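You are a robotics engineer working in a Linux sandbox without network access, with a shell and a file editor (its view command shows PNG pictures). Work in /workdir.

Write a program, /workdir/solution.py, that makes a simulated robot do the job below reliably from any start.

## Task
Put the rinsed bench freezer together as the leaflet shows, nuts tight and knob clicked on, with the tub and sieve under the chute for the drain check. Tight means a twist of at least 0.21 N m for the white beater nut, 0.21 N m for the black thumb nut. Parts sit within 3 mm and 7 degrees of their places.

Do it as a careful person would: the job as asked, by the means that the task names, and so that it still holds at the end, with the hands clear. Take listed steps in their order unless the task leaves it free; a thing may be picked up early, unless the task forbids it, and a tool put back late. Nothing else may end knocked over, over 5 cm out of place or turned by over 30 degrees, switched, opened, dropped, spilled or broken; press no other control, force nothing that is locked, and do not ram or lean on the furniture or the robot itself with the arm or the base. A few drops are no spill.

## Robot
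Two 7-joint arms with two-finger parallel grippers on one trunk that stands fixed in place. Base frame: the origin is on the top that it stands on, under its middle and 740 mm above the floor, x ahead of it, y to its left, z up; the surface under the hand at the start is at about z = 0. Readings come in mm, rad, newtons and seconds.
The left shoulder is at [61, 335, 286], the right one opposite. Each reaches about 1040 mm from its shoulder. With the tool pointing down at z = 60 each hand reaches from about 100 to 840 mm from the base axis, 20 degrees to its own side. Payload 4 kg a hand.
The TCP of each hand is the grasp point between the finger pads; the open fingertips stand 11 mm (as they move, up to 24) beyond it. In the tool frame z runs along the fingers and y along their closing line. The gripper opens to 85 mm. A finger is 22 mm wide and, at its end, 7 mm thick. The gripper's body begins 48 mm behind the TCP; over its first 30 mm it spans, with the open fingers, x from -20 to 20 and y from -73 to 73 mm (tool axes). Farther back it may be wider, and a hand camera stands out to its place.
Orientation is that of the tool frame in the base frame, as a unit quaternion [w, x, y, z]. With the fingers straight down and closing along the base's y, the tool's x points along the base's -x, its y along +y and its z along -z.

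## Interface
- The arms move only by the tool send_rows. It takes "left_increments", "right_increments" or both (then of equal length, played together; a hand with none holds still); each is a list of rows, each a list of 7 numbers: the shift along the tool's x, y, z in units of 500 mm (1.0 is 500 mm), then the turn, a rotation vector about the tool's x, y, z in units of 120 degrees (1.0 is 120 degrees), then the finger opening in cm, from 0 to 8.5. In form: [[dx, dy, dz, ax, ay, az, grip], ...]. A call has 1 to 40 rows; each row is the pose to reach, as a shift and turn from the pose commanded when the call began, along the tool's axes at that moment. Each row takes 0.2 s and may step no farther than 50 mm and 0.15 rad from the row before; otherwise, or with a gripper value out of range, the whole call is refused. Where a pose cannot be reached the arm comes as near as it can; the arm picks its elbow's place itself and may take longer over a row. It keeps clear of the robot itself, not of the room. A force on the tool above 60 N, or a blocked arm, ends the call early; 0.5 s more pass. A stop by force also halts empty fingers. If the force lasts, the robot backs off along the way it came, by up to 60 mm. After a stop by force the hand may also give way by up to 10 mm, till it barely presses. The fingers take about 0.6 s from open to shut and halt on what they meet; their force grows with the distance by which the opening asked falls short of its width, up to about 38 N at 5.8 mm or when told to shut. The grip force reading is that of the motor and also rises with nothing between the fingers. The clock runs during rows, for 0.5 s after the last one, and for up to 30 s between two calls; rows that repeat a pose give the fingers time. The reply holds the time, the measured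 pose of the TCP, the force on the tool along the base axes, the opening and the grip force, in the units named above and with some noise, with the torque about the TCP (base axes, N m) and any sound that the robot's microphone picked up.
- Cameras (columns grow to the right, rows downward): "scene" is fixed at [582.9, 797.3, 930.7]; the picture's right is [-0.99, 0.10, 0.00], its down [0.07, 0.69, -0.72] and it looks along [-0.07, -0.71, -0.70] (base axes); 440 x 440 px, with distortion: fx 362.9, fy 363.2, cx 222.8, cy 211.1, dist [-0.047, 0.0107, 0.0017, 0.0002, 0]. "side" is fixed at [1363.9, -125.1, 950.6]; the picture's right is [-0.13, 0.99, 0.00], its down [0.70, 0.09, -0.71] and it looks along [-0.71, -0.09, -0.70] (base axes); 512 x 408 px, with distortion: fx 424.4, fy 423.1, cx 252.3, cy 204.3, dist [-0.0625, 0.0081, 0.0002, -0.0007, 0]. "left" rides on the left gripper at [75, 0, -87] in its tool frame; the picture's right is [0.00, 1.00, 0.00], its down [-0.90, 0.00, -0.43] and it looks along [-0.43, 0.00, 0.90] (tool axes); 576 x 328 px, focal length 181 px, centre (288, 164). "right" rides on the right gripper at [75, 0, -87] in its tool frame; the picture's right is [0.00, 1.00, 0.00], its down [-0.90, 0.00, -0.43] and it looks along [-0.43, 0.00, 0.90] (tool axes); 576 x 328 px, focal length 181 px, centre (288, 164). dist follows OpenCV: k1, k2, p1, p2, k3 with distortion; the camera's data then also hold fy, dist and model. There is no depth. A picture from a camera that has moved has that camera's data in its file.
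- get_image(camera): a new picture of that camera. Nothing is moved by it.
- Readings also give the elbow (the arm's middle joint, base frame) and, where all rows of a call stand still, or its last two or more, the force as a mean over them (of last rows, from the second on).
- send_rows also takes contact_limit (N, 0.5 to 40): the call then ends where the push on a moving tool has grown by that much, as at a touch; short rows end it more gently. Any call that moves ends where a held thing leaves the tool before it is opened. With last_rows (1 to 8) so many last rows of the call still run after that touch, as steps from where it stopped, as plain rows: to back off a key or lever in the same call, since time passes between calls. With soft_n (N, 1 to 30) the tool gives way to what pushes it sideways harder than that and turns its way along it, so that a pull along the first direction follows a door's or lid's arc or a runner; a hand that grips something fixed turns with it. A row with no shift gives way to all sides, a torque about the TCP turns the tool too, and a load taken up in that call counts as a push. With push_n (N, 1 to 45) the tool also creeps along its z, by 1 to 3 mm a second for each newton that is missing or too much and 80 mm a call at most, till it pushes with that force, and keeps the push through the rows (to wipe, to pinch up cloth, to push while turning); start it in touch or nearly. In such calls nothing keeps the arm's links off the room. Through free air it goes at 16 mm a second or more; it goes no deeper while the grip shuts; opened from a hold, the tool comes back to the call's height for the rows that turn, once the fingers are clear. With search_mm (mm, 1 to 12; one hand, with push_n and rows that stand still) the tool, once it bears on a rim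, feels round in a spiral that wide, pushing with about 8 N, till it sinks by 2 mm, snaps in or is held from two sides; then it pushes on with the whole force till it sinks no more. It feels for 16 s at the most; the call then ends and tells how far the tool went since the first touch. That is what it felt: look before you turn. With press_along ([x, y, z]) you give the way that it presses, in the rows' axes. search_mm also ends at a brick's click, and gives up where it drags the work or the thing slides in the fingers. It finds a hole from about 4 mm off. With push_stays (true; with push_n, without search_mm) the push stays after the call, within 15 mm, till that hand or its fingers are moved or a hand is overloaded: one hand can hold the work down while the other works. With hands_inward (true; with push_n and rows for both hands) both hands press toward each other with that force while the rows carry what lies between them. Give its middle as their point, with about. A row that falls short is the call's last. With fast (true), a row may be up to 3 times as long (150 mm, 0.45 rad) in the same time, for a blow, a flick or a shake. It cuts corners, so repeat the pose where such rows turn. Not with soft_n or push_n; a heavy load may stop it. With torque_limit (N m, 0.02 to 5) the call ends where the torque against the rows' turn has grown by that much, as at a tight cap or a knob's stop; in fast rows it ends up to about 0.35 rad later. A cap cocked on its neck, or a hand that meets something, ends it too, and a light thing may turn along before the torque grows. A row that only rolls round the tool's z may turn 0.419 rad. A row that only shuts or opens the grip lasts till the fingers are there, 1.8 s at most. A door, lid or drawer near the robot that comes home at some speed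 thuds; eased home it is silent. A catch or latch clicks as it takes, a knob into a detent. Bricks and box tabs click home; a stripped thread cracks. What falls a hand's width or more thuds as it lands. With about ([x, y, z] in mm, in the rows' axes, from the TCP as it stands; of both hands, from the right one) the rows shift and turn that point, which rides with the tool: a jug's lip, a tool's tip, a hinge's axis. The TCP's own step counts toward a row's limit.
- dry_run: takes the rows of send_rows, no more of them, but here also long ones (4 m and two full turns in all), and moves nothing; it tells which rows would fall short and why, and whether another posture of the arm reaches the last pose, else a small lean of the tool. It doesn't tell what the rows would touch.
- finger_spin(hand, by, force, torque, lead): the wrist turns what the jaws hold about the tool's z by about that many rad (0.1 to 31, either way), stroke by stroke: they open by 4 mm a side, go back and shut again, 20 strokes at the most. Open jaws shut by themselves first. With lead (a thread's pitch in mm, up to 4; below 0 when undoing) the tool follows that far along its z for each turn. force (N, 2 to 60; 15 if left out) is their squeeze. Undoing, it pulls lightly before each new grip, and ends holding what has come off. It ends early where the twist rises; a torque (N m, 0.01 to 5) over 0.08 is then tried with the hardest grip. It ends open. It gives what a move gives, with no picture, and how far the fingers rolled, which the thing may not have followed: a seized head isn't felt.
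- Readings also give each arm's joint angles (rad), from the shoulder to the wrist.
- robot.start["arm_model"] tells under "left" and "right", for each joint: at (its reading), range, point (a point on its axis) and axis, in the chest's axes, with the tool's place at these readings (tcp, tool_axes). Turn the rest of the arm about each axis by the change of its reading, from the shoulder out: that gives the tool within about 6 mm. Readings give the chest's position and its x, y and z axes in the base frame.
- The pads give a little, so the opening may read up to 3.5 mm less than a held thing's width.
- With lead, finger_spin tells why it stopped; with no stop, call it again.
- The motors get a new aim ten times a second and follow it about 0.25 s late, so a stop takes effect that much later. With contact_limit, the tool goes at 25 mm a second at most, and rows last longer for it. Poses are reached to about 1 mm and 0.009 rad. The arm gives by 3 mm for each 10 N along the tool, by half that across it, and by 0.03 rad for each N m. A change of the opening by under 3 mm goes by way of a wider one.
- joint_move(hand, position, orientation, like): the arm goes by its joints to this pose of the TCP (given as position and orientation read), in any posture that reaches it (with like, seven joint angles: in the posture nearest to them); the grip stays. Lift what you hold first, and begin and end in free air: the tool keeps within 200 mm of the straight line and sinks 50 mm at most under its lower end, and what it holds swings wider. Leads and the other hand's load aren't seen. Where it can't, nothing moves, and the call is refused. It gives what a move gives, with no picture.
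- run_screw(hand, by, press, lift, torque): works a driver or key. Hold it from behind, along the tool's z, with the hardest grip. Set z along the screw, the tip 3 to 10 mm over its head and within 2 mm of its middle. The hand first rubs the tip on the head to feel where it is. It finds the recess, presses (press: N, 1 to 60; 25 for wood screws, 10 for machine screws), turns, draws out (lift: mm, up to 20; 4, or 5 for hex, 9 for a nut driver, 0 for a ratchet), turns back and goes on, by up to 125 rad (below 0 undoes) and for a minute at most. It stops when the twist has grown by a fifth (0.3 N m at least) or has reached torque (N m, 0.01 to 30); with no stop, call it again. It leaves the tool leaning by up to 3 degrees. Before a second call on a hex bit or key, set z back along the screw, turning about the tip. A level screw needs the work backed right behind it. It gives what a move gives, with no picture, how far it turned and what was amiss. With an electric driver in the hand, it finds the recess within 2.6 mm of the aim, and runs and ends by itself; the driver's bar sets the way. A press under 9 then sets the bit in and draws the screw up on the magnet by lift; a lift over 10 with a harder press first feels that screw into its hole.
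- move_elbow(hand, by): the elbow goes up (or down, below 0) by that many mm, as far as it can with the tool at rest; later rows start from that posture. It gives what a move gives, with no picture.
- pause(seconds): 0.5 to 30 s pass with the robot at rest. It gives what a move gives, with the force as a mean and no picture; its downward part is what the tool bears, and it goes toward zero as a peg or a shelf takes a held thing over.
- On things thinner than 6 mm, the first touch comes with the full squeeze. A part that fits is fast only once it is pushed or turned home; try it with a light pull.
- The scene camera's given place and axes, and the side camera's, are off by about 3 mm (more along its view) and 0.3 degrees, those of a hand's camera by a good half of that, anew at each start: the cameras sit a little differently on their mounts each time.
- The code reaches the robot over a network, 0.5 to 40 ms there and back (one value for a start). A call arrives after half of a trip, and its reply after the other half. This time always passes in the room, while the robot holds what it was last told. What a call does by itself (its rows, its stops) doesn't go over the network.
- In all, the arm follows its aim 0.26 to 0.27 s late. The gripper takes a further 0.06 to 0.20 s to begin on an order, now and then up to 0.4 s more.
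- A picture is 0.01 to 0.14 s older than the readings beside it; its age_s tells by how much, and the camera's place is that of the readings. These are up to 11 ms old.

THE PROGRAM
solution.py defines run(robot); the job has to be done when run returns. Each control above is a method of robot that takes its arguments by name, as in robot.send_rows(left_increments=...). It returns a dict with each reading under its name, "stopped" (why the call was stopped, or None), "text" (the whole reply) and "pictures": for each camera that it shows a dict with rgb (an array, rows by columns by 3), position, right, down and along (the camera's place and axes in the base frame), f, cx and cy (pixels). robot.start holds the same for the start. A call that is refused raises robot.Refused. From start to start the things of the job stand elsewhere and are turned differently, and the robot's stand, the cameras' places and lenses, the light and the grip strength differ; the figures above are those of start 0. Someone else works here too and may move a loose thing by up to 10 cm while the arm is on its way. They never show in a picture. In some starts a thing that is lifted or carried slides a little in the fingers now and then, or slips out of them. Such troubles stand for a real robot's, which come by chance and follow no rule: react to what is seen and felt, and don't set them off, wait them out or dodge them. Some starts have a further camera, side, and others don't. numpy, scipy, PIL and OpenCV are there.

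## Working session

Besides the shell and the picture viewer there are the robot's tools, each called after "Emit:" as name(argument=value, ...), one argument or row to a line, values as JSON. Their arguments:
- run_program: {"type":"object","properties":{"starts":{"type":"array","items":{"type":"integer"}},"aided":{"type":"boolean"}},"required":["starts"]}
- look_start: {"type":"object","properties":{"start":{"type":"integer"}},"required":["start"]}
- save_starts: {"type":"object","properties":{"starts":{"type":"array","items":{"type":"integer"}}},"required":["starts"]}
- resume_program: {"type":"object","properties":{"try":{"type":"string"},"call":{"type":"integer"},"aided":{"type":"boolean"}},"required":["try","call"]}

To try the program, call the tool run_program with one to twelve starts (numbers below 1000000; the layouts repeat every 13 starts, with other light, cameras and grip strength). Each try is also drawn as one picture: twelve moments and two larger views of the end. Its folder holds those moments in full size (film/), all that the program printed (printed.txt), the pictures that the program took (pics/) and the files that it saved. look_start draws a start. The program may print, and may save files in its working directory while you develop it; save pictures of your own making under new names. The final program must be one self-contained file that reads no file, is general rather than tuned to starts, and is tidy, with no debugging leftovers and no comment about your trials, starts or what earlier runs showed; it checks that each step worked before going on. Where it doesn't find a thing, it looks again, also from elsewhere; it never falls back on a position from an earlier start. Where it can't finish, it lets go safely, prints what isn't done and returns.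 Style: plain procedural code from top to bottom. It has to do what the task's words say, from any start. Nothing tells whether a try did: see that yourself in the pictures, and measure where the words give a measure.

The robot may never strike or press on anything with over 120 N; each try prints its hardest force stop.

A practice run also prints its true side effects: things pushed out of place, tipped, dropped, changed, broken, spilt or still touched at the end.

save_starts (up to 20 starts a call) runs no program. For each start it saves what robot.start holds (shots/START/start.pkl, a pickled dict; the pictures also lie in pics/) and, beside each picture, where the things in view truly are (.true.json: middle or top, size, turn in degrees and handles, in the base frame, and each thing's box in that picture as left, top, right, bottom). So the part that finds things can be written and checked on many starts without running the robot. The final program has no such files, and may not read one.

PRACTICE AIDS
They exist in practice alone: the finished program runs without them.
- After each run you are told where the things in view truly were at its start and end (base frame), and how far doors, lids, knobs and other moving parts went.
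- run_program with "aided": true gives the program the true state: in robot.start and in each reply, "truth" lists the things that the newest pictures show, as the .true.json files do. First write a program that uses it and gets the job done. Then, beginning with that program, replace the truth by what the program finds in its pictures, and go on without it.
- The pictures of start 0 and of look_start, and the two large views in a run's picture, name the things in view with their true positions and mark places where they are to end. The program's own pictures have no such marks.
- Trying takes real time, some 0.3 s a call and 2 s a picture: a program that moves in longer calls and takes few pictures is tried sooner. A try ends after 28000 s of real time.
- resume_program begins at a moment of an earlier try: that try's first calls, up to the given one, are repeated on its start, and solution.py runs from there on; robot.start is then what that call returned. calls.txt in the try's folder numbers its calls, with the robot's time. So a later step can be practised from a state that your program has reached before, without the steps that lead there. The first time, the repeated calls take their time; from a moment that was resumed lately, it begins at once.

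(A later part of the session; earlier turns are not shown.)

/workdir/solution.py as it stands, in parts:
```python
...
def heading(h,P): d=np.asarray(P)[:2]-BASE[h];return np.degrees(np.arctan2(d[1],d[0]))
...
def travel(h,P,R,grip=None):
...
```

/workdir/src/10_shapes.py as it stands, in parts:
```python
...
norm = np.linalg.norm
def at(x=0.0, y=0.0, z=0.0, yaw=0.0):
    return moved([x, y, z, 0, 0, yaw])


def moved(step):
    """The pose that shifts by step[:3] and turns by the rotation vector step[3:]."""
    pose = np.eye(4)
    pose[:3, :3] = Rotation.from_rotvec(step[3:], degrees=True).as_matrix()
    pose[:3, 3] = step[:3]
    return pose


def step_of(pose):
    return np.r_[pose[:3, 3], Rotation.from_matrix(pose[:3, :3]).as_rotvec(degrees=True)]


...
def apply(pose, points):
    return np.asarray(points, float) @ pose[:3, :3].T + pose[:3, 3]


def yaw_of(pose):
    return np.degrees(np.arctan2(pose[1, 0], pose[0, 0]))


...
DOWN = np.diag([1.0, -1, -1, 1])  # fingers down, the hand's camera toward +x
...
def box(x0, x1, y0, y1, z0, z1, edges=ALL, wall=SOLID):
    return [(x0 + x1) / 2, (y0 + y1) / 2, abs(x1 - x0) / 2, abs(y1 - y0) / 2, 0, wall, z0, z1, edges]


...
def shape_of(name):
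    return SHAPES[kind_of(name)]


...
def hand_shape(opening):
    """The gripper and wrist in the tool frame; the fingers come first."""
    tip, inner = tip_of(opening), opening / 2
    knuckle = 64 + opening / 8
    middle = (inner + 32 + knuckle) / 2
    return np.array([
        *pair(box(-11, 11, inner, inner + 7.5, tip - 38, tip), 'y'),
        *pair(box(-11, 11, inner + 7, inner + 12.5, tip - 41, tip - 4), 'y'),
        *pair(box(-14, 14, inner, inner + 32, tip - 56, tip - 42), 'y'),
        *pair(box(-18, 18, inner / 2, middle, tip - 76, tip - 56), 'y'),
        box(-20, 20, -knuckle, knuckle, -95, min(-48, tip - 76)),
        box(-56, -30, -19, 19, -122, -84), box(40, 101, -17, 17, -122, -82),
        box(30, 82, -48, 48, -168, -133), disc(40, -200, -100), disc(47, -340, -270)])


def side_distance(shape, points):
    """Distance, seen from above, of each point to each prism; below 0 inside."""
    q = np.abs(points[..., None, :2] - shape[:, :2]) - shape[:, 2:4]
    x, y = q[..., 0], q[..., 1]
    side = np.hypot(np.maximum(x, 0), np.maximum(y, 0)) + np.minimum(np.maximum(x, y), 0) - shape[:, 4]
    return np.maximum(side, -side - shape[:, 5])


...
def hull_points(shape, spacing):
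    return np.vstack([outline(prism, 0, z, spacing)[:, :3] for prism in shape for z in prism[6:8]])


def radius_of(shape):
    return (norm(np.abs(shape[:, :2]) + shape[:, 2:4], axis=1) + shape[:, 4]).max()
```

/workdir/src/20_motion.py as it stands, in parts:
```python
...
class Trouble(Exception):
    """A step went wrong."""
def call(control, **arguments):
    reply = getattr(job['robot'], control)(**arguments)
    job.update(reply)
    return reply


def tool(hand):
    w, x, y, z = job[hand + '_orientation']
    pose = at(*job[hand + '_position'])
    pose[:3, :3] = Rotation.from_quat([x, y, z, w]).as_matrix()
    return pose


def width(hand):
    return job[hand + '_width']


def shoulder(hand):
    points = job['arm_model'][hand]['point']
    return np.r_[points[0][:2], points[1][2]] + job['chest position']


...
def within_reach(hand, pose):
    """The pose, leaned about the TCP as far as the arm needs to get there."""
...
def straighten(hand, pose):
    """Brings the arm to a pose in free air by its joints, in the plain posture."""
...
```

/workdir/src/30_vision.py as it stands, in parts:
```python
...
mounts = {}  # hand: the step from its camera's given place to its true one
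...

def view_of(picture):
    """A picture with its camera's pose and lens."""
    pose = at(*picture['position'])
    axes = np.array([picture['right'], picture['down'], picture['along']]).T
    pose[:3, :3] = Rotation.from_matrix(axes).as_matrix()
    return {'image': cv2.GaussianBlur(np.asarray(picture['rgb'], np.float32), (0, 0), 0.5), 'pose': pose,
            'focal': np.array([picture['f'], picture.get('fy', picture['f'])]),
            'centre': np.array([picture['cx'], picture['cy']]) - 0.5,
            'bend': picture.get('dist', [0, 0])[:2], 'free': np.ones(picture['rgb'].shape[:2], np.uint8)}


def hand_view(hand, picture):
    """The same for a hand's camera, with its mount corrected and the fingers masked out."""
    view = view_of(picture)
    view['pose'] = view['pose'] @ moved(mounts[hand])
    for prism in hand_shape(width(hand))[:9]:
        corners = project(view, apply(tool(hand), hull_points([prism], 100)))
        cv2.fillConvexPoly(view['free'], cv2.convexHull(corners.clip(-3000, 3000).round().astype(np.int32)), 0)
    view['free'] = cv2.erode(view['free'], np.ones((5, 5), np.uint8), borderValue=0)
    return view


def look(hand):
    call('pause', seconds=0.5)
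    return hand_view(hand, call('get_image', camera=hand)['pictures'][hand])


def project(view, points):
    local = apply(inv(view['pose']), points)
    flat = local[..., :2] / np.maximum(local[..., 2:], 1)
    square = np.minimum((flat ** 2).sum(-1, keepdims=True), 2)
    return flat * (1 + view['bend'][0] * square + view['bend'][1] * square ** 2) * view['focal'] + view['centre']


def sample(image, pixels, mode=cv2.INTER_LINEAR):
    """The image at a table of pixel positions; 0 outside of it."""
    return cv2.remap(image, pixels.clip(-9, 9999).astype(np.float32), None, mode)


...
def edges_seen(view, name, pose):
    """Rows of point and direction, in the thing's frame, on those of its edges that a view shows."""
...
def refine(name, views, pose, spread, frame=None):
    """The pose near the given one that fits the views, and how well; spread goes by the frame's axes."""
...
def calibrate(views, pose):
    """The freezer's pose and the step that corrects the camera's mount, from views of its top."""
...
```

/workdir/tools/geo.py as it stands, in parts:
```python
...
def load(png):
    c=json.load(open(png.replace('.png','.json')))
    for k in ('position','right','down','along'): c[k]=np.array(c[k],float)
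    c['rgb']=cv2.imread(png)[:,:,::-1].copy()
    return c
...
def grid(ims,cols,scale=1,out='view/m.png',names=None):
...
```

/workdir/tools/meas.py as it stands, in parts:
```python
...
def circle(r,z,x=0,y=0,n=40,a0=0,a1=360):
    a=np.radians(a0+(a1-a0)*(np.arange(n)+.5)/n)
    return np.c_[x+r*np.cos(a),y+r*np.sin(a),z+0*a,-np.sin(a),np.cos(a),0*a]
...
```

```bash
cd /workdir; cat > src/35_find.py <<'E'
# ---------------------------------------------------------------- finding things
# A pattern lists patches that have a colour (weight above 0) or lack it, each at its prism's top.

PATTERNS = {
    'freezer': [
        ('blue', 1.5, [box(-136, -96, -92, 92, 0, 168)]),
        ('blue', -1, [box(-88, 90, -106, 106, 0, 168), box(-160, -72, -115, 115, 0, 168, wall=16)]),
        ('green', -2, [box(-145, 90, -106, 106, 0, 168)]),
        ('green', 0.5, [box(-175, 120, -135, 135, 0, 168, wall=20)])],
}
tints = {}  # camera: the table's colour in its pictures


def colours_of(view):
    """For each pixel, how far it is of each colour; the green table sets the white balance."""
    if 'colours' not in view:
        image = view['image']
        red, green, blue = image.transpose(2, 0, 1)
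        table = (green > 1.15 * red) & (green > 1.08 * blue) & (green > 50) & (view['free'] > 0)
        if table.mean() > 0.04 or view['camera'] not in tints:
            tints[view['camera']] = np.median(image[table], 0) if table.any() else np.array([108, 150, 122])
        red, green, blue = (image / tints[view['camera']] * [0.72, 1, 0.81]).astype(np.float32).transpose(2, 0, 1)

        def over(value, low, high):
            return np.clip((value - low) / (high - low), 0, 1)

        brightest = np.maximum(np.maximum(red, green), blue)
        warm = over((red - blue) / (red + 0.1), 0.25, 0.5)
        hue = (green - blue) / np.maximum(red - blue, 0.05)
        greenness = over((green - red) / (green + 0.1), 0.08, 0.17) * over((green - blue) / (green + 0.1), 0, 0.09)
        bluish = over((blue - red) / (blue + 0.1), 0.25, 0.45) * over(blue / (green + 0.01), 1.05, 1.25)
        grey = (1 - greenness) * (1 - warm) * (1 - bluish)
        view['colours'] = {
            'green': greenness, 'blue': bluish, 'red': warm * over(hue, 0.16, 0.08),
            'orange': warm * over(hue, 0.08, 0.16) * over(hue, 0.6, 0.45), 'yellow': warm * over(hue, 0.45, 0.6),
            'black': grey * over(brightest, 0.7, 0.5), 'steel': grey * over(brightest, 0.45, 0.7),
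            'white': grey * over(np.minimum(red, blue), 0.8, 1.1)}
    return view['colours']


def plan_view(views, colour, z, corner, cells, size):
    """How far each cell of a level grid at the height z has a colour in the views that show it."""
    rows, columns = np.mgrid[:cells, :cells]
    points = np.dstack([corner[0] + size * columns, corner[1] + size * rows, z + 0 * rows])
    total, count = np.zeros((2, cells, cells), np.float32)
    for view in views:
        eye, pixels = view['pose'][:3, 3], project(view, points)
        free = sample(view['free'], pixels, cv2.INTER_NEAREST)
        if 'freezer' in places and z < 160:
            body = apply(places['freezer'], hull_points(SHAPES['freezer'][:1], 300))
            shadow = eye + (body - eye) * (eye[2] - z) / np.maximum(eye[2] - np.maximum(body[:, 2:], z), 20)
            shadow = np.vstack([shadow, body])[:, :2]
            cv2.fillConvexPoly(free, cv2.convexHull(((shadow - corner) / size).round().astype(np.int32)), 0)
        weight = free * ((eye[2] - z) / norm(points - eye, axis=2)) ** 4
        total += weight * sample(colours_of(view)[colour], pixels)
        count += weight
    return total / (count + 0.005)


def candidates(name, views, centre, span, count):
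    """The poses within span of the centre where a thing's pattern fits best, with their scores."""
    pattern = [(colour, weight, np.array(prisms, float)) for colour, weight, prisms in PATTERNS[kind_of(name)]]
    radius = max(radius_of(prisms) for _, _, prisms in pattern)
    size = np.clip(radius / 30, 2, 6)
    corner, cells = np.asarray(centre[:2]) - span - radius, int(2 * (span + radius) / size)
    plans = {key: plan_view(views, *key, corner, cells, size)
             for key in {(colour, prisms[0, 7]) for colour, _, prisms in pattern}}
    half = int(radius / size) + 1
    rows, columns = np.mgrid[-half:half + 1, -half:half + 1] * size
    stencil = np.dstack([columns, rows, 0 * rows])
    yaws = np.arange(0, PERIODS.get(kind_of(name), 1), np.degrees(1.6 * size / radius))
    best, turned = np.full((cells, cells), -9.0), np.zeros((cells, cells))
    for yaw in yaws if kind_of(name) in PERIODS else [0]:
        score = 0
        for colour, weight, prisms in pattern:
            mask = np.clip(0.5 - side_distance(prisms, apply(at(yaw=-yaw), stencil)).min(2) / size, 0, 1)
            score = score + cv2.filter2D(plans[colour, prisms[0, 7]], -1, weight * mask / mask.sum(),
                                         borderType=cv2.BORDER_CONSTANT)
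        turned[score > best] = yaw
        best = np.maximum(best, score)
    found = []
    for _ in range(count):
        row, column = np.unravel_index(best.argmax(), best.shape)
        found.append((at(corner[0] + size * column, corner[1] + size * row, 0, turned[row, column]), best.max()))
        cv2.circle(best, (int(column), int(row)), int(max(16, radius / 4) / size), -9, -1)
    return found


PERIODS = {'freezer': 360}
E
sed -i "s/def view_of(picture):/def view_of(camera, picture):/; s/return {'image': cv2.GaussianBlur(np.asarray(picture\['rgb'\], np.float32), (0, 0), 0.5), 'pose': pose,/return {'camera': camera, 'pose': pose, 'image': cv2.GaussianBlur(np.float32(picture['rgb']), (0, 0), 0.5),/; s/view = view_of(picture)/view = view_of(hand, picture)/" src/30_vision.py
cat > tools/lib.py <<'E'
import sys,time,pickle,glob,json,os
sys.path.insert(0,'/workdir/tools')
for _f in sorted(glob.glob('/workdir/src/[0-8]*.py')): exec(compile(open(_f).read(),_f,'exec'))
np.set_printoptions(suppress=True,precision=2,linewidth=160)
from geo import grid
def overlay(view,name,pose,size=360,r=None,gamma=.75):
    E=edges_seen(view,name,pose);c=project(view,apply(pose,hull_points(shape_of(name),20)))
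    mid=(c.max(0)+c.min(0))/2;r=r or (c.max(0)-c.min(0)).max()/2+8
    s=size/(2*r);A=np.array([[s,0,size/2-s*mid[0]],[0,s,size/2-s*mid[1]]])
    im=cv2.warpAffine(view['image'],A,(size,size),flags=cv2.INTER_CUBIC).clip(0,255);im=(255*(im/255.)**gamma).astype(np.uint8)
    for p in project(view,apply(pose,E[:,:3]))@A[:,:2].T+A[:,2]:
        if np.abs(p).max()<1e4: cv2.circle(im,(int(p[0]*16),int(p[1]*16)),16,(255,0,255),-1,cv2.LINE_AA,4)
    return im
E
cat > /tmp/a.py <<'E'
exec(open('tools/lib.py').read())
for s in range(33):
    d=pickle.load(open(f'shots/{s}/start.pkl','rb'));job.update(d);tints.clear();t=time.time()
    mounts.update(left=np.zeros(6),right=np.zeros(6))
    vs=[hand_view(k,p) if k in HANDS else view_of(k,p) for k,p in d['pictures'].items()]
    out=[]
    for P,sc in candidates('freezer',vs,(400,0),500,3):
        P,q=refine('freezer',vs,P,[20,20,0,0,0,6]);out.append(f'{P[0,3]:.0f},{P[1,3]:.0f},{yaw_of(P):.0f} {sc:.2f} {q:.2f}')
    print(s,len(vs),' | '.join(out),round(time.time()-t,1))
print({k:v for k,v in d['pictures']['left'].items() if k!='rgb'})
E
python3 /tmp/a.py
```

```text
0 4 392,-172,45 1.25 0.49 | 354,-138,52 0.63 0.21 | 431,-201,36 0.60 0.21 2.1
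1 4 354,-250,0 1.00 0.53 | 113,-243,-180 0.72 0.42 | 354,-304,-0 0.50 0.24 2.0
2 4 356,-249,-0 1.36 0.56 | 356,-295,0 0.74 0.29 | 115,-248,180 0.70 0.33 2.0
3 4 356,-251,-0 1.21 0.54 | 385,-303,-14 0.65 0.19 | 114,-235,180 0.63 0.35 2.0
4 4 359,-140,45 1.14 0.53 | 396,-176,45 0.59 0.24 | 315,-110,52 0.59 0.24 1.9
5 4 357,-252,0 1.25 0.47 | 331,-303,-17 0.66 0.19 | 114,-252,180 0.58 0.29 1.7
6 4 354,-247,0 1.32 0.60 | 354,-195,0 0.74 0.29 | 113,-248,-180 0.73 0.36 1.7
7 4 355,-249,-0 1.19 0.54 | 355,-308,-1 0.68 0.25 | 335,-198,17 0.56 0.23 1.8
8 4 357,-251,-0 1.21 0.43 | 115,-248,180 0.89 0.33 | 358,-298,-5 0.65 0.21 1.8
9 4 356,-248,-0 1.30 0.53 | 124,-262,180 0.78 0.33 | 361,-295,-6 0.66 0.22 1.8
10 4 356,-249,0 1.23 0.52 | 355,-301,-2 0.72 0.24 | 354,-204,3 0.61 0.23 1.9
11 4 357,-247,0 1.39 0.61 | 115,-261,-180 0.83 0.36 | 357,-294,0 0.77 0.32 1.8
12 4 355,-249,0 0.83 0.61 | 113,-250,-180 0.46 0.34 | 327,-310,-17 0.40 0.24 1.8
13 4 392,-171,45 1.40 0.59 | 427,-207,45 0.73 0.29 | 353,-133,45 0.71 0.30 1.8
14 4 355,-250,1 1.21 0.56 | 354,-303,-1 0.69 0.27 | 356,-196,5 0.55 0.24 1.8
15 4 356,-252,-0 1.29 0.51 | 114,-252,180 0.85 0.34 | 356,-194,-0 0.61 0.26 1.9
16 4 357,-250,0 0.97 0.51 | 358,-312,-2 0.63 0.27 | 359,-201,11 0.47 0.25 2.0
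17 4 356,-138,45 1.14 0.48 | 317,-100,46 0.61 0.20 | 395,-177,44 0.57 0.18 2.2
18 4 354,-248,0 1.22 0.54 | 356,-299,-6 0.67 0.24 | 368,-194,17 0.64 0.23 2.1
19 4 356,-249,0 1.31 0.53 | 359,-300,-6 0.69 0.21 | 357,-194,10 0.66 0.21 2.2
20 4 360,-251,-0 1.26 0.53 | 118,-250,180 0.93 0.28 | 118,-314,-180 0.64 0.25 2.1
21 4 358,-248,-0 1.22 0.49 | 117,-247,-180 0.59 0.29 | 353,-295,-8 0.58 0.20 2.0
22 4 356,-251,-0 1.15 0.54 | 355,-300,-1 0.66 0.24 | 356,-194,5 0.59 0.24 2.0
23 4 355,-251,-0 1.04 0.45 | 363,-206,20 0.47 0.21 | 113,-249,179 0.46 0.24 2.0
24 4 355,-251,0 1.24 0.51 | 113,-251,-180 0.86 0.30 | 339,-293,-12 0.62 0.21 2.1
25 4 354,-249,-0 1.03 0.59 | 356,-299,-5 0.56 0.22 | 112,-249,180 0.44 0.31 2.1
26 4 391,-172,45 1.31 0.53 | 427,-207,43 0.65 0.25 | 356,-137,45 0.64 0.28 2.1
27 4 354,-248,-0 1.24 0.52 | 112,-247,180 0.72 0.39 | 354,-295,-5 0.62 0.26 2.0
28 4 352,-251,0 1.33 0.53 | 356,-199,10 0.73 0.23 | 352,-308,0 0.69 0.28 2.1
29 4 356,-248,0 1.30 0.63 | 346,-295,-17 0.67 0.24 | 347,-195,13 0.60 0.25 2.1
30 4 356,-138,45 1.39 0.59 | 323,-105,45 0.82 0.28 | 388,-170,45 0.72 0.27 2.1
31 4 357,-251,-0 1.41 0.50 | 116,-250,180 1.11 0.36 | 154,-315,-165 0.73 0.31 2.0
32 4 354,-251,-1 0.46 0.34 | 152,-258,-177 0.30 0.25 | 198,-288,-149 0.28 0.26 1.9
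{'position': array([466.6,  44.7, 429.9]), 'right': array([-0.,  1.,  0.]), 'down': array([0.9 , 0.  , 0.43]), 'along': array([ 0.43,  0.  , -0.9 ]), 'f': 180.6, 'cx': 288.0, 'cy': 164.0, 'age_s': 0.057}
```

```bash
cd /workdir; cat >> tools/lib.py <<'E'
PAL={'green':(0,110,0),'blue':(0,0,255),'red':(255,0,0),'orange':(255,140,0),'yellow':(255,255,0),'black':(110,0,110),'steel':(120,120,120),'white':(135,135,135)}
def classes(v):
    return (sum(m[...,None]*np.array(PAL[k]) for k,m in colours_of(v).items()).clip(0,255)*(0.3+0.7*v['free'][...,None])).astype(np.uint8)
E
cat > /tmp/a.py <<'E'
exec(open('tools/lib.py').read())
ims=[]
for s in (32,12):
    d=pickle.load(open(f'shots/{s}/start.pkl','rb'));job.update(d);tints.clear();t=time.time()
    mounts.update(left=np.zeros(6),right=np.zeros(6))
    vs=[hand_view(k,p) if k in HANDS else view_of(k,p) for k,p in d['pictures'].items()]
    ims+=[v['image'].astype(np.uint8) for v in vs]+[classes(v) for v in vs];print(tints)
grid(ims,4,.85)
print(d['pictures']['left']['down'].tolist())
V=pickle.load(open('v007.pkl','rb'));print(V['calR5']['down'].tolist(),V['calR5']['position'].tolist())
E
python3 /tmp/a.py
```

```text
{'scene': array([121.5 , 166.71, 137.9 ], dtype=float32), 'right': array([117.21, 157.92, 125.81], dtype=float32), 'left': array([132.82, 174.27, 136.89], dtype=float32), 'side': array([120.04, 153.66, 124.83], dtype=float32)}
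{'scene': array([100.9 , 137.05, 100.62], dtype=float32), 'right': array([125.81, 168.45, 125.37], dtype=float32), 'left': array([130.9 , 177.2 , 137.79], dtype=float32), 'side': array([ 99.37, 136.41, 104.13], dtype=float32)}
[0.9036, 0.0011, 0.4283]
[-0.9057, -0.1754, 0.3859] [375.8, -338.6, 358.0]
```

View /workdir/view/m.png

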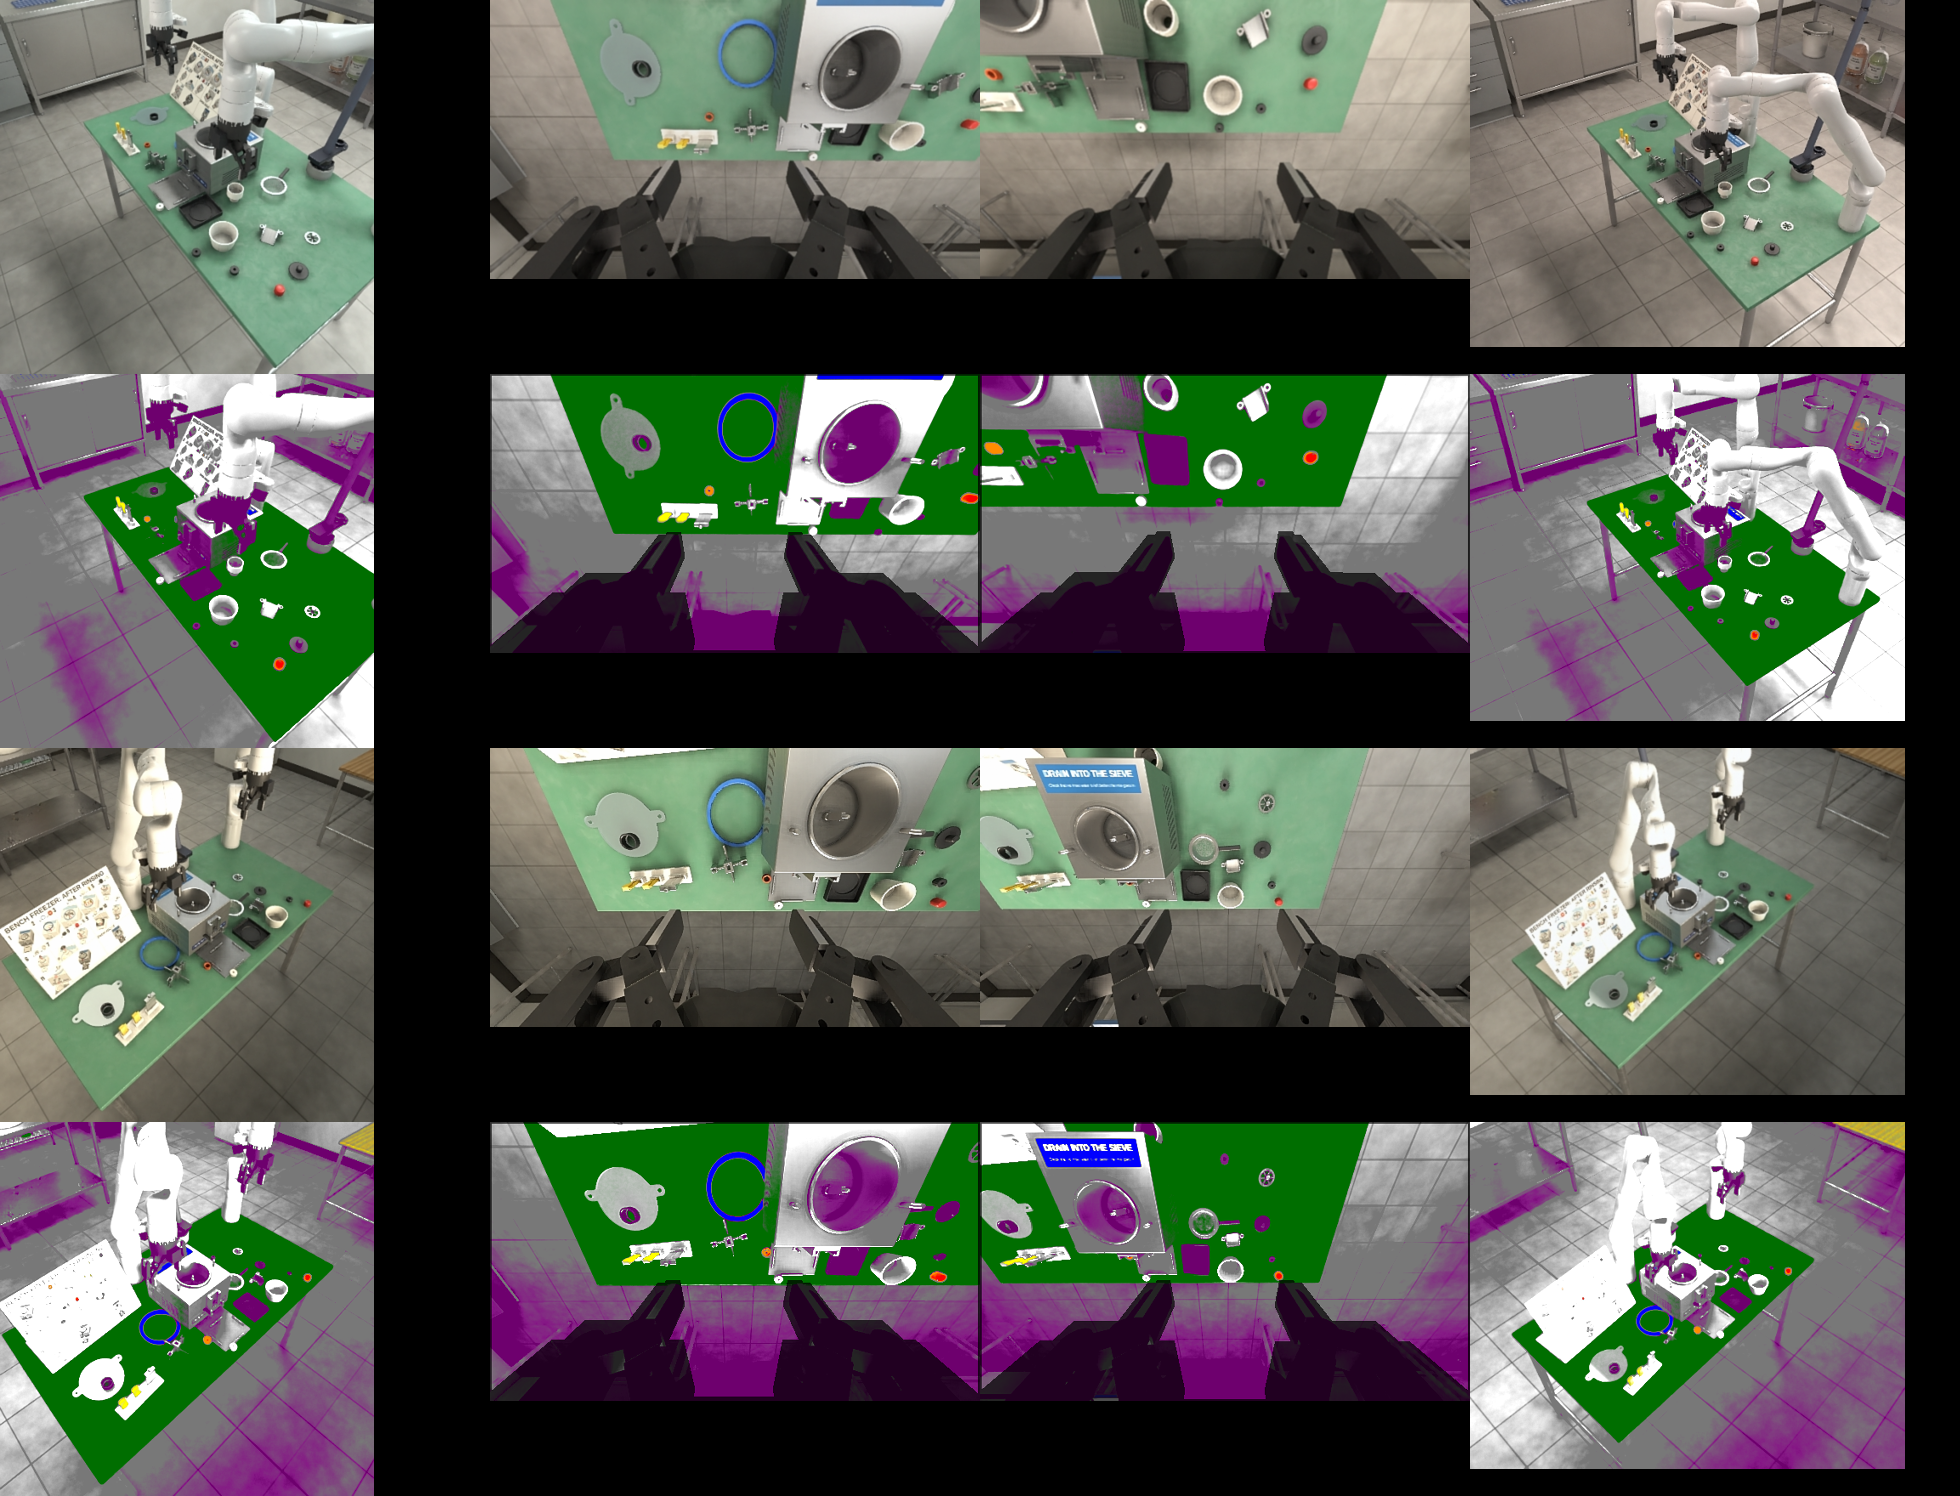

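```bash
cd /workdir; python3 - <<'E'
import re
p='src/10_shapes.py';s=open(p).read()
s=s.replace("        box(-20, 20, -knuckle, knuckle, -95, min(-48, tip - 76)),\n","        box(-20, 20, -knuckle, knuckle, -95, tip - 76), box(-19, 19, -26, 26, -95, -48),\n")
open(p,'w').write(s)
p='src/30_vision.py';s=open(p).read()
s=s.replace("hand_shape(width(hand))[:9]","hand_shape(width(hand))[:10]")
open(p,'w').write(s)
E
cat > src/50_survey.py <<'E'
# ---------------------------------------------------------------- the first look round

freezer = {}  # hand: the freezer's pose as that hand measures it
LOOKOUTS = [(-20, -430), (170, -450), (200, -210), (-20, -210), (260, 0),
            (170, 450), (-60, 450), (-60, 220), (-230, 130), (190, 210)]  # camera places, freezer's frame


def overhead(hand, point, height=330.0):
    """A pose that holds the camera as nearly over a point as the arm allows."""
    head = heading(hand, point)
    radius = np.clip(norm(point[:2] - shoulder(hand)[:2]) - 60, 260, 640)
    return within_reach(hand, at(*shoulder(hand)[:2], height, head) @ at(radius) @ DOWN)


def hand_for(point):
    """The arm that is best placed to work over a point."""
    return min(HANDS, key=lambda hand: abs(norm(point[:2] - shoulder(hand)[:2]) - 400))


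def find_freezer(views):
    fits = [refine('freezer', views, pose, [20, 20, 0, 0, 0, 6]) + (score,)
            for pose, score in candidates('freezer', views, (400, 0), 550, 3)]
    pose, quality, score = max(fits, key=lambda fit: fit[1] + fit[2] / 3)
    return pose if quality > 0.4 and score > 0.9 else None


def survey():
    """Finds the freezer, calibrates both hand cameras on it and returns views of the whole table."""
    for hand in HANDS:
        aims[hand], openings[hand], mounts[hand] = tool(hand), OPEN, np.zeros(6)
    places['stand'] = at()
    views = [hand_view(camera, picture) if camera in HANDS else view_of(camera, picture)
             for camera, picture in job['pictures'].items()]
    for hand, side in zip(HANDS, (-1, 1)):
        straighten(hand, at(*shoulder(hand)[:2] + [380, side * 150], 360, side * 20) @ DOWN)
        views.append(look(hand))
    pose = find_freezer(views)
    for hand, x, y in (('right', 400, -200), ('left', 400, 100), ('right', 500, -550), ('left', 500, 500)):
        if pose is None:
            travel(hand, overhead(hand, np.array([x, y]), 400))
            views += [look(hand), view_of('scene', call('get_image', camera='scene')['pictures']['scene'])]
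            pose = find_freezer(views)
    if pose is None:
        raise Trouble('the freezer is not to be seen')
    places['freezer'] = pose
    table = []
    for hand in HANDS:
        views = []
        for point in apply(pose, np.c_[LOOKOUTS, np.zeros(len(LOOKOUTS))]):
            if hand_for(point) == hand:
                travel(hand, overhead(hand, point))
                views.append(look(hand))
        close = []
        for roll in (-100, 0, 100):
            yaw = heading(hand, pose[:3, 3]) + roll
            travel(hand, within_reach(hand, at(*pose[:2, 3], 250, yaw) @ at(-45) @ DOWN))
            close.append(look(hand))
        freezer[hand] = refine('freezer', close, pose, [12, 12, 0, 0, 0, 3])[0]
        for _ in range(2):
            freezer[hand], step, quality = calibrate(close + views, freezer[hand])
            mounts[hand] = step_of(moved(mounts[hand]) @ moved(step))
            for view in close + views:
                view['pose'] = view['pose'] @ moved(step)
        log(hand, step_of(freezer[hand]), mounts[hand], quality)
        if quality < 0.3:
            raise Trouble(f"the {hand} hand's camera does not show the freezer as it should be")
        places['freezer'] = freezer['right']
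        table += views
        job.setdefault('close', []).extend(close)
    return table


E
cat > dev_head.py <<'E'
import pickle, time
np.set_printoptions(suppress=True, precision=2, linewidth=170)
def log(*a):
    print(f"[{job['time_s']:.0f}]", *[round(float(x), 2) if isinstance(x, (float, np.floating)) else x for x in a], flush=True)
def slim(v):
    return {**{k: x for k, x in v.items() if k != 'colours'}, 'image': v['image'].astype(np.float16)}
def dump(name, obj):
    pickle.dump(obj, open(name, 'wb'))
E
cat > ex6.py <<'E'
def run(robot):
    job.update(robot.start, robot=robot)
    table = survey()
    log('done', job['left_joint angles'], job['right_joint angles'])
    dump('survey.pkl', dict(table=[slim(v) for v in table], close=[slim(v) for v in job['close']], freezer=freezer, mounts=mounts, truth=robot.start.get('truth')))
E
cat > mk.sh <<'E'
#!/bin/bash
cd /workdir; cat src/[0-8]*.py dev_head.py "$@" > solution.py; python3 -m py_compile solution.py
E
chmod +x mk.sh; ./mk.sh ex6.py
```

```text
(no output)
```

Emit:
run_program(
  starts=[0,1,3,4,5,8],
  aided=true,
)

```text
start 0: the program ran to its end; ended at 94 s after 56 calls; force stops 0; side effects: none; picture: runs/009_start0/film.png
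truly, at the start (base frame, mm): shaft seal middle [595.0, -152.0, 6.0], turned 19.0 degrees; lid gasket middle [529.0, -348.0, 5.0], turned 127.0 degrees; small beater middle [655.0, -246.0, 26.0], turned 173.0 degrees; scraper middle [836.0, -268.0, 41.0], turned 143.0 degrees; scraper middle [793.0, -236.0, 41.0], turned 143.0 degrees; barrel lid middle [717.0, -470.0, 12.0], turned 46.0 degrees; feed hopper middle [141.0, -11.0, 29.0], turned 122.0 degrees; finger guard middle [200.0, -75.0, 11.0], turned 169.0 degrees; hopper cover middle [123.0, 109.0, 13.0], turned 36.0 degrees; outlet gate middle [742.0, -197.0, 58.0], turned 143.0 degrees; drip pan middle [415.0, 67.0, 10.0], turned 143.0 degrees; drain tub middle [310.0, 153.0, 27.0], turned 131.0 degrees; small sieve middle [263.0, 22.0, 18.0], turned 139.0 degrees; outlet chute middle [226.0, 237.0, 14.0], turned 126.0 degrees; white beater nut middle [582.0, 24.0, 9.0], turned 52.0 degrees; black thumb nut middle [134.0, 221.0, 9.0], turned 70.0 degrees
truly, at the end (base frame, mm): shaft seal middle [595.0, -152.0, 6.0], turned 19.0 degrees; lid gasket middle [529.0, -348.0, 5.0], turned 127.0 degrees; small beater middle [655.0, -246.0, 26.0], turned 173.0 degrees; scraper middle [836.0, -268.0, 41.0], turned 143.0 degrees; scraper middle [793.0, -236.0, 41.0], turned 143.0 degrees; barrel lid middle [717.0, -470.0, 12.0], turned 46.0 degrees; feed hopper middle [141.0, -11.0, 29.0], turned 122.0 degrees; finger guard middle [200.0, -75.0, 11.0], turned 169.0 degrees; hopper cover middle [123.0, 109.0, 13.0], turned 36.0 degrees; outlet gate middle [742.0, -197.0, 58.0], turned 143.0 degrees; drip pan middle [415.0, 67.0, 10.0], turned 143.0 degrees; drain tub middle [310.0, 153.0, 27.0], turned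 131.0 degrees; small sieve middle [263.0, 22.0, 18.0], turned 139.0 degrees; outlet chute middle [226.0, 237.0, 14.0], turned 126.0 degrees; white beater nut middle [582.0, 24.0, 9.0], turned 52.0 degrees; black thumb nut middle [134.0, 221.0, 9.0], turned 70.0 degrees
[59] right [ 393.22 -173.54    0.      0.     -0.     44.9 ] [-0.83 -1.36  2.93 -0.16  0.12 -0.06] 0.77
[94] left [ 392.19 -173.09   -0.      0.     -0.     44.96] [ 0.79  0.14 -0.82 -0.09 -0.14 -0.03] 0.74
[94] done [1.093, 0.78, 0.086, 0.866, -0.056, 1.494, -1.787] [-0.332, 0.269, 0.463, 1.459, -0.124, 1.442, 0.134]

start 1: the program ran to its end; ended at 92 s after 58 calls; force stops 0; side effects: none; picture: runs/009_start1/film.png
truly, at the start (base frame, mm): shaft seal middle [606.0, -433.0, 6.0], turned -173.0 degrees; lid gasket middle [388.0, -464.0, 5.0], turned 77.0 degrees; small beater middle [467.0, -418.0, 26.0], turned 138.0 degrees; scraper middle [603.0, -643.0, 41.0], turned 92.0 degrees; scraper middle [600.0, -589.0, 41.0], turned 92.0 degrees; barrel lid middle [424.0, -738.0, 12.0], turned 71.0 degrees; feed hopper middle [200.0, 39.0, 29.0], turned 116.0 degrees; finger guard middle [288.0, 130.0, 11.0], turned -148.0 degrees; hopper cover middle [396.0, 228.0, 13.0], turned 102.0 degrees; outlet gate middle [598.0, -526.0, 58.0], turned 92.0 degrees; drip pan middle [545.0, -93.0, 10.0], turned -4.0 degrees; drain tub middle [579.0, 45.0, 27.0], turned 100.0 degrees; small sieve middle [403.0, -42.0, 18.0], turned 94.0 degrees; outlet chute middle [465.0, 103.0, 14.0], turned 87.0 degrees; white beater nut middle [574.0, -720.0, 9.0], turned 131.0 degrees; black thumb nut middle [465.0, 302.0, 9.0], turned -57.0 degrees
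truly, at the end (base frame, mm): shaft seal middle [606.0, -433.0, 6.0], turned -173.0 degrees; lid gasket middle [388.0, -464.0, 5.0], turned 77.0 degrees; small beater middle [467.0, -418.0, 26.0], turned 138.0 degrees; scraper middle [603.0, -643.0, 41.0], turned 92.0 degrees; scraper middle [600.0, -589.0, 41.0], turned 92.0 degrees; barrel lid middle [424.0, -738.0, 12.0], turned 71.0 degrees; feed hopper middle [200.0, 39.0, 29.0], turned 116.0 degrees; finger guard middle [288.0, 130.0, 11.0], turned -148.0 degrees; hopper cover middle [396.0, 228.0, 13.0], turned 102.0 degrees; outlet gate middle [598.0, -526.0, 58.0], turned 92.0 degrees; drip pan middle [545.0, -93.0, 10.0], turned -4.0 degrees; drain tub middle [579.0, 45.0, 27.0], turned 100.0 degrees; small sieve middle [403.0, -42.0, 18.0], turned 94.0 degrees; outlet chute middle [465.0, 103.0, 14.0], turned 87.0 degrees; white beater nut middle [574.0, -720.0, 9.0], turned 131.0 degrees; black thumb nut middle [465.0, 302.0, 9.0], turned -57.0 degrees
[59] right [ 355.83 -249.56   -0.      0.      0.      0.01] [ 0.44  0.3   0.46 -0.07  0.07  0.16] 0.72
[92] left [ 355.17 -250.18   -0.      0.     -0.     -0.22] [ 0.5   0.57 -0.13  0.14 -0.12  0.2 ] 0.8
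[92] done [1.292, 0.976, 0.552, 0.52, -0.459, 1.705, -1.669] [-0.182, 0.29, 0.672, 1.463, -0.176, 1.45, 0.192]

start 3: the program ran to its end; ended at 91 s after 58 calls; force stops 0; side effects: none; picture: runs/009_start3/film.png
truly, at the start (base frame, mm): shaft seal middle [423.0, -577.0, 6.0], turned 44.0 degrees; lid gasket middle [420.0, -450.0, 5.0], turned 85.0 degrees; small beater middle [358.0, -472.0, 27.0], turned 158.0 degrees; scraper middle [569.0, -681.0, 41.0], turned 84.0 degrees; scraper middle [575.0, -627.0, 41.0], turned 84.0 degrees; barrel lid middle [401.0, -743.0, 12.0], turned -55.0 degrees; feed hopper middle [366.0, 18.0, 29.0], turned 172.0 degrees; finger guard middle [467.0, 105.0, 11.0], turned -17.0 degrees; hopper cover middle [612.0, 251.0, 13.0], turned -179.0 degrees; outlet gate middle [582.0, -564.0, 58.0], turned 84.0 degrees; drip pan middle [517.0, -94.0, 10.0], turned 87.0 degrees; drain tub middle [575.0, 54.0, 27.0], turned 93.0 degrees; small sieve middle [283.0, -97.0, 18.0], turned -167.0 degrees; outlet chute middle [554.0, 147.0, 14.0], turned 2.0 degrees; white beater nut middle [609.0, -438.0, 9.0], turned -1.0 degrees; black thumb nut middle [476.0, 185.0, 9.0], turned 10.0 degrees
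truly, at the end (base frame, mm): shaft seal middle [423.0, -577.0, 6.0], turned 44.0 degrees; lid gasket middle [420.0, -450.0, 5.0], turned 85.0 degrees; small beater middle [358.0, -472.0, 27.0], turned 158.0 degrees; scraper middle [569.0, -681.0, 41.0], turned 84.0 degrees; scraper middle [575.0, -627.0, 41.0], turned 84.0 degrees; barrel lid middle [401.0, -743.0, 12.0], turned -55.0 degrees; feed hopper middle [366.0, 18.0, 29.0], turned 172.0 degrees; finger guard middle [467.0, 105.0, 11.0], turned -17.0 degrees; hopper cover middle [612.0, 251.0, 13.0], turned -179.0 degrees; outlet gate middle [582.0, -564.0, 58.0], turned 84.0 degrees; drip pan middle [517.0, -94.0, 10.0], turned 87.0 degrees; drain tub middle [575.0, 54.0, 27.0], turned 93.0 degrees; small sieve middle [283.0, -97.0, 18.0], turned -167.0 degrees; outlet chute middle [554.0, 147.0, 14.0], turned 2.0 degrees; white beater nut middle [609.0, -438.0, 9.0], turned -1.0 degrees; black thumb nut middle [476.0, 185.0, 9.0], turned 10.0 degrees
[58] right [ 355.73 -249.85    0.      0.      0.     -0.06] [ 0.66 -1.32  1.2  -0.01 -0.    0.1 ] 0.71
[91] left [ 354.72 -250.2     0.      0.      0.     -0.12] [ 0.9   1.3   1.79  0.1  -0.09  0.19] 0.87
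[91] done [1.285, 0.995, 0.552, 0.473, -0.456, 1.733, -1.684] [-0.18, 0.288, 0.668, 1.463, -0.175, 1.454, 0.188]

start 4: the program ran to its end; ended at 94 s after 56 calls; force stops 0; side effects: none; picture: runs/009_start4/film.png
truly, at the start (base frame, mm): shaft seal middle [564.0, -68.0, 6.0], turned -101.0 degrees; lid gasket middle [490.0, -303.0, 5.0], turned 135.0 degrees; small beater middle [590.0, -207.0, 26.0], turned -179.0 degrees; scraper middle [815.0, -254.0, 41.0], turned 140.0 degrees; scraper middle [774.0, -220.0, 41.0], turned 140.0 degrees; barrel lid middle [707.0, -437.0, 12.0], turned 43.0 degrees; feed hopper middle [183.0, -79.0, 29.0], turned -81.0 degrees; finger guard middle [143.0, 377.0, 11.0], turned 109.0 degrees; hopper cover middle [114.0, 108.0, 13.0], turned -167.0 degrees; outlet gate middle [725.0, -179.0, 58.0], turned 140.0 degrees; drip pan middle [387.0, 103.0, 10.0], turned 133.0 degrees; drain tub middle [298.0, 212.0, 27.0], turned 128.0 degrees; small sieve middle [252.0, 47.0, 18.0], turned 136.0 degrees; outlet chute middle [186.0, 183.0, 14.0], turned 134.0 degrees; white beater nut middle [632.0, -63.0, 9.0], turned 51.0 degrees; black thumb nut middle [195.0, 326.0, 9.0], turned -66.0 degrees
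truly, at the end (base frame, mm): shaft seal middle [564.0, -68.0, 6.0], turned -101.0 degrees; lid gasket middle [490.0, -303.0, 5.0], turned 135.0 degrees; small beater middle [590.0, -207.0, 26.0], turned -179.0 degrees; scraper middle [815.0, -254.0, 41.0], turned 140.0 degrees; scraper middle [774.0, -220.0, 41.0], turned 140.0 degrees; barrel lid middle [707.0, -437.0, 12.0], turned 43.0 degrees; feed hopper middle [183.0, -79.0, 29.0], turned -81.0 degrees; finger guard middle [143.0, 377.0, 11.0], turned 109.0 degrees; hopper cover middle [114.0, 108.0, 13.0], turned -167.0 degrees; outlet gate middle [725.0, -179.0, 58.0], turned 140.0 degrees; drip pan middle [387.0, 103.0, 10.0], turned 133.0 degrees; drain tub middle [298.0, 212.0, 27.0], turned 128.0 degrees; small sieve middle [252.0, 47.0, 18.0], turned 136.0 degrees; outlet chute middle [186.0, 183.0, 14.0], turned 134.0 degrees; white beater nut middle [632.0, -63.0, 9.0], turned 51.0 degrees; black thumb nut middle [195.0, 326.0, 9.0], turned -66.0 degrees
[58] right [ 357.67 -138.8    -0.      0.     -0.     44.89] [ 1.53 -1.48 -1.64 -0.07 -0.11  0.24] 0.82
[94] left [ 357.16 -137.78   -0.      0.     -0.     44.94] [-1.21  0.81  3.68  0.08 -0.01 -0.16] 0.76
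[94] done [1.141, 0.658, 0.122, 1.105, -0.073, 1.381, -1.773] [-0.243, 0.276, 0.581, 1.473, -0.15, 1.44, 0.162]

start 5: the program ran to its end; ended at 92 s after 58 calls; force stops 0; side effects: none; picture: runs/009_start5/film.png
truly, at the start (base frame, mm): shaft seal middle [560.0, -407.0, 6.0], turned -114.0 degrees; lid gasket middle [358.0, -452.0, 5.0], turned 93.0 degrees; small beater middle [409.0, -469.0, 27.0], turned 119.0 degrees; scraper middle [601.0, -677.0, 41.0], turned 92.0 degrees; scraper middle [599.0, -623.0, 41.0], turned 92.0 degrees; barrel lid middle [426.0, -708.0, 12.0], turned -68.0 degrees; feed hopper middle [340.0, 45.0, 29.0], turned 89.0 degrees; finger guard middle [463.0, 167.0, 11.0], turned -11.0 degrees; hopper cover middle [403.0, 272.0, 13.0], turned 110.0 degrees; outlet gate middle [597.0, -559.0, 58.0], turned 92.0 degrees; drip pan middle [550.0, -61.0, 10.0], turned 84.0 degrees; drain tub middle [569.0, 89.0, 27.0], turned 96.0 degrees; small sieve middle [340.0, -74.0, 18.0], turned 17.0 degrees; outlet chute middle [171.0, -211.0, 14.0], turned -108.0 degrees; white beater nut middle [509.0, -369.0, 9.0], turned -92.0 degrees; black thumb nut middle [383.0, 106.0, 9.0], turned 13.0 degrees
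truly, at the end (base frame, mm): shaft seal middle [560.0, -407.0, 6.0], turned -114.0 degrees; lid gasket middle [358.0, -452.0, 5.0], turned 93.0 degrees; small beater middle [409.0, -469.0, 27.0], turned 119.0 degrees; scraper middle [601.0, -677.0, 41.0], turned 92.0 degrees; scraper middle [599.0, -623.0, 41.0], turned 92.0 degrees; barrel lid middle [426.0, -708.0, 12.0], turned -68.0 degrees; feed hopper middle [340.0, 45.0, 29.0], turned 89.0 degrees; finger guard middle [463.0, 167.0, 11.0], turned -11.0 degrees; hopper cover middle [403.0, 272.0, 13.0], turned 110.0 degrees; outlet gate middle [597.0, -559.0, 58.0], turned 92.0 degrees; drip pan middle [550.0, -61.0, 10.0], turned 84.0 degrees; drain tub middle [569.0, 89.0, 27.0], turned 96.0 degrees; small sieve middle [340.0, -74.0, 18.0], turned 17.0 degrees; white beater nut middle [509.0, -369.0, 9.0], turned -92.0 degrees; black thumb nut middle [383.0, 106.0, 9.0], turned 13.0 degrees; black thumb nut middle [473.0, 240.0, 9.0], turned -175.0 degrees
[59] right [ 355.58 -250.5     0.     -0.      0.     -0.02] [ 2.23 -2.02  0.74 -0.15 -0.01 -0.1 ] 0.55
[92] left [ 354.61 -249.92   -0.      0.      0.     -0.09] [ 1.55  0.96  0.95  0.08 -0.08 -0.16] 0.85
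[92] done [1.281, 0.997, 0.553, 0.468, -0.459, 1.735, -1.682] [-0.173, 0.279, 0.686, 1.482, -0.183, 1.44, 0.202]

start 8: the program ran to its end; ended at 88 s after 55 calls; force stops 0; side effects: none; picture: runs/009_start8/film.png
truly, at the start (base frame, mm): shaft seal middle [604.0, -451.0, 6.0], turned 83.0 degrees; lid gasket middle [340.0, -464.0, 5.0], turned 79.0 degrees; small beater middle [475.0, -414.0, 26.0], turned 117.0 degrees; scraper middle [575.0, -642.0, 41.0], turned 90.0 degrees; scraper middle [575.0, -588.0, 41.0], turned 90.0 degrees; barrel lid middle [404.0, -682.0, 12.0], turned -13.0 degrees; feed hopper middle [125.0, -161.0, 29.0], turned -111.0 degrees; finger guard middle [523.0, 199.0, 11.0], turned -173.0 degrees; hopper cover middle [311.0, 149.0, 13.0], turned -61.0 degrees; outlet gate middle [575.0, -525.0, 58.0], turned 90.0 degrees; drip pan middle [579.0, -92.0, 10.0], turned 87.0 degrees; drain tub middle [578.0, 57.0, 27.0], turned 97.0 degrees; small sieve middle [393.0, -29.0, 18.0], turned 99.0 degrees; outlet chute middle [471.0, 16.0, 14.0], turned 94.0 degrees; white beater nut middle [596.0, -366.0, 9.0], turned 52.0 degrees; black thumb nut middle [476.0, 108.0, 9.0], turned -47.0 degrees
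truly, at the end (base frame, mm): shaft seal middle [604.0, -451.0, 6.0], turned 83.0 degrees; lid gasket middle [340.0, -464.0, 5.0], turned 79.0 degrees; small beater middle [475.0, -414.0, 26.0], turned 117.0 degrees; scraper middle [575.0, -642.0, 41.0], turned 90.0 degrees; scraper middle [575.0, -588.0, 41.0], turned 90.0 degrees; barrel lid middle [404.0, -682.0, 12.0], turned -13.0 degrees; feed hopper middle [125.0, -161.0, 29.0], turned -111.0 degrees; finger guard middle [523.0, 199.0, 11.0], turned -173.0 degrees; hopper cover middle [311.0, 149.0, 13.0], turned -61.0 degrees; outlet gate middle [575.0, -525.0, 58.0], turned 90.0 degrees; drip pan middle [579.0, -92.0, 10.0], turned 87.0 degrees; drain tub middle [578.0, 57.0, 27.0], turned 97.0 degrees; small sieve middle [393.0, -29.0, 18.0], turned 99.0 degrees; outlet chute middle [471.0, 16.0, 14.0], turned 94.0 degrees; white beater nut middle [596.0, -366.0, 9.0], turned 52.0 degrees; black thumb nut middle [476.0, 108.0, 9.0], turned -47.0 degrees
[60] right [ 355.93 -250.02   -0.      0.     -0.      0.02] [-0.73  0.45 -3.15 -0.15  0.1  -0.12] 0.7
[88] left [ 354.8  -249.93   -0.      0.     -0.     -0.1 ] [-0.98 -1.   -3.9   0.06 -0.26  0.11] 0.88
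[88] done [1.089, 0.995, -0.349, 0.471, 0.29, 1.693, -1.894] [-0.195, 0.29, 0.66, 1.471, -0.18, 1.447, 0.195]
```

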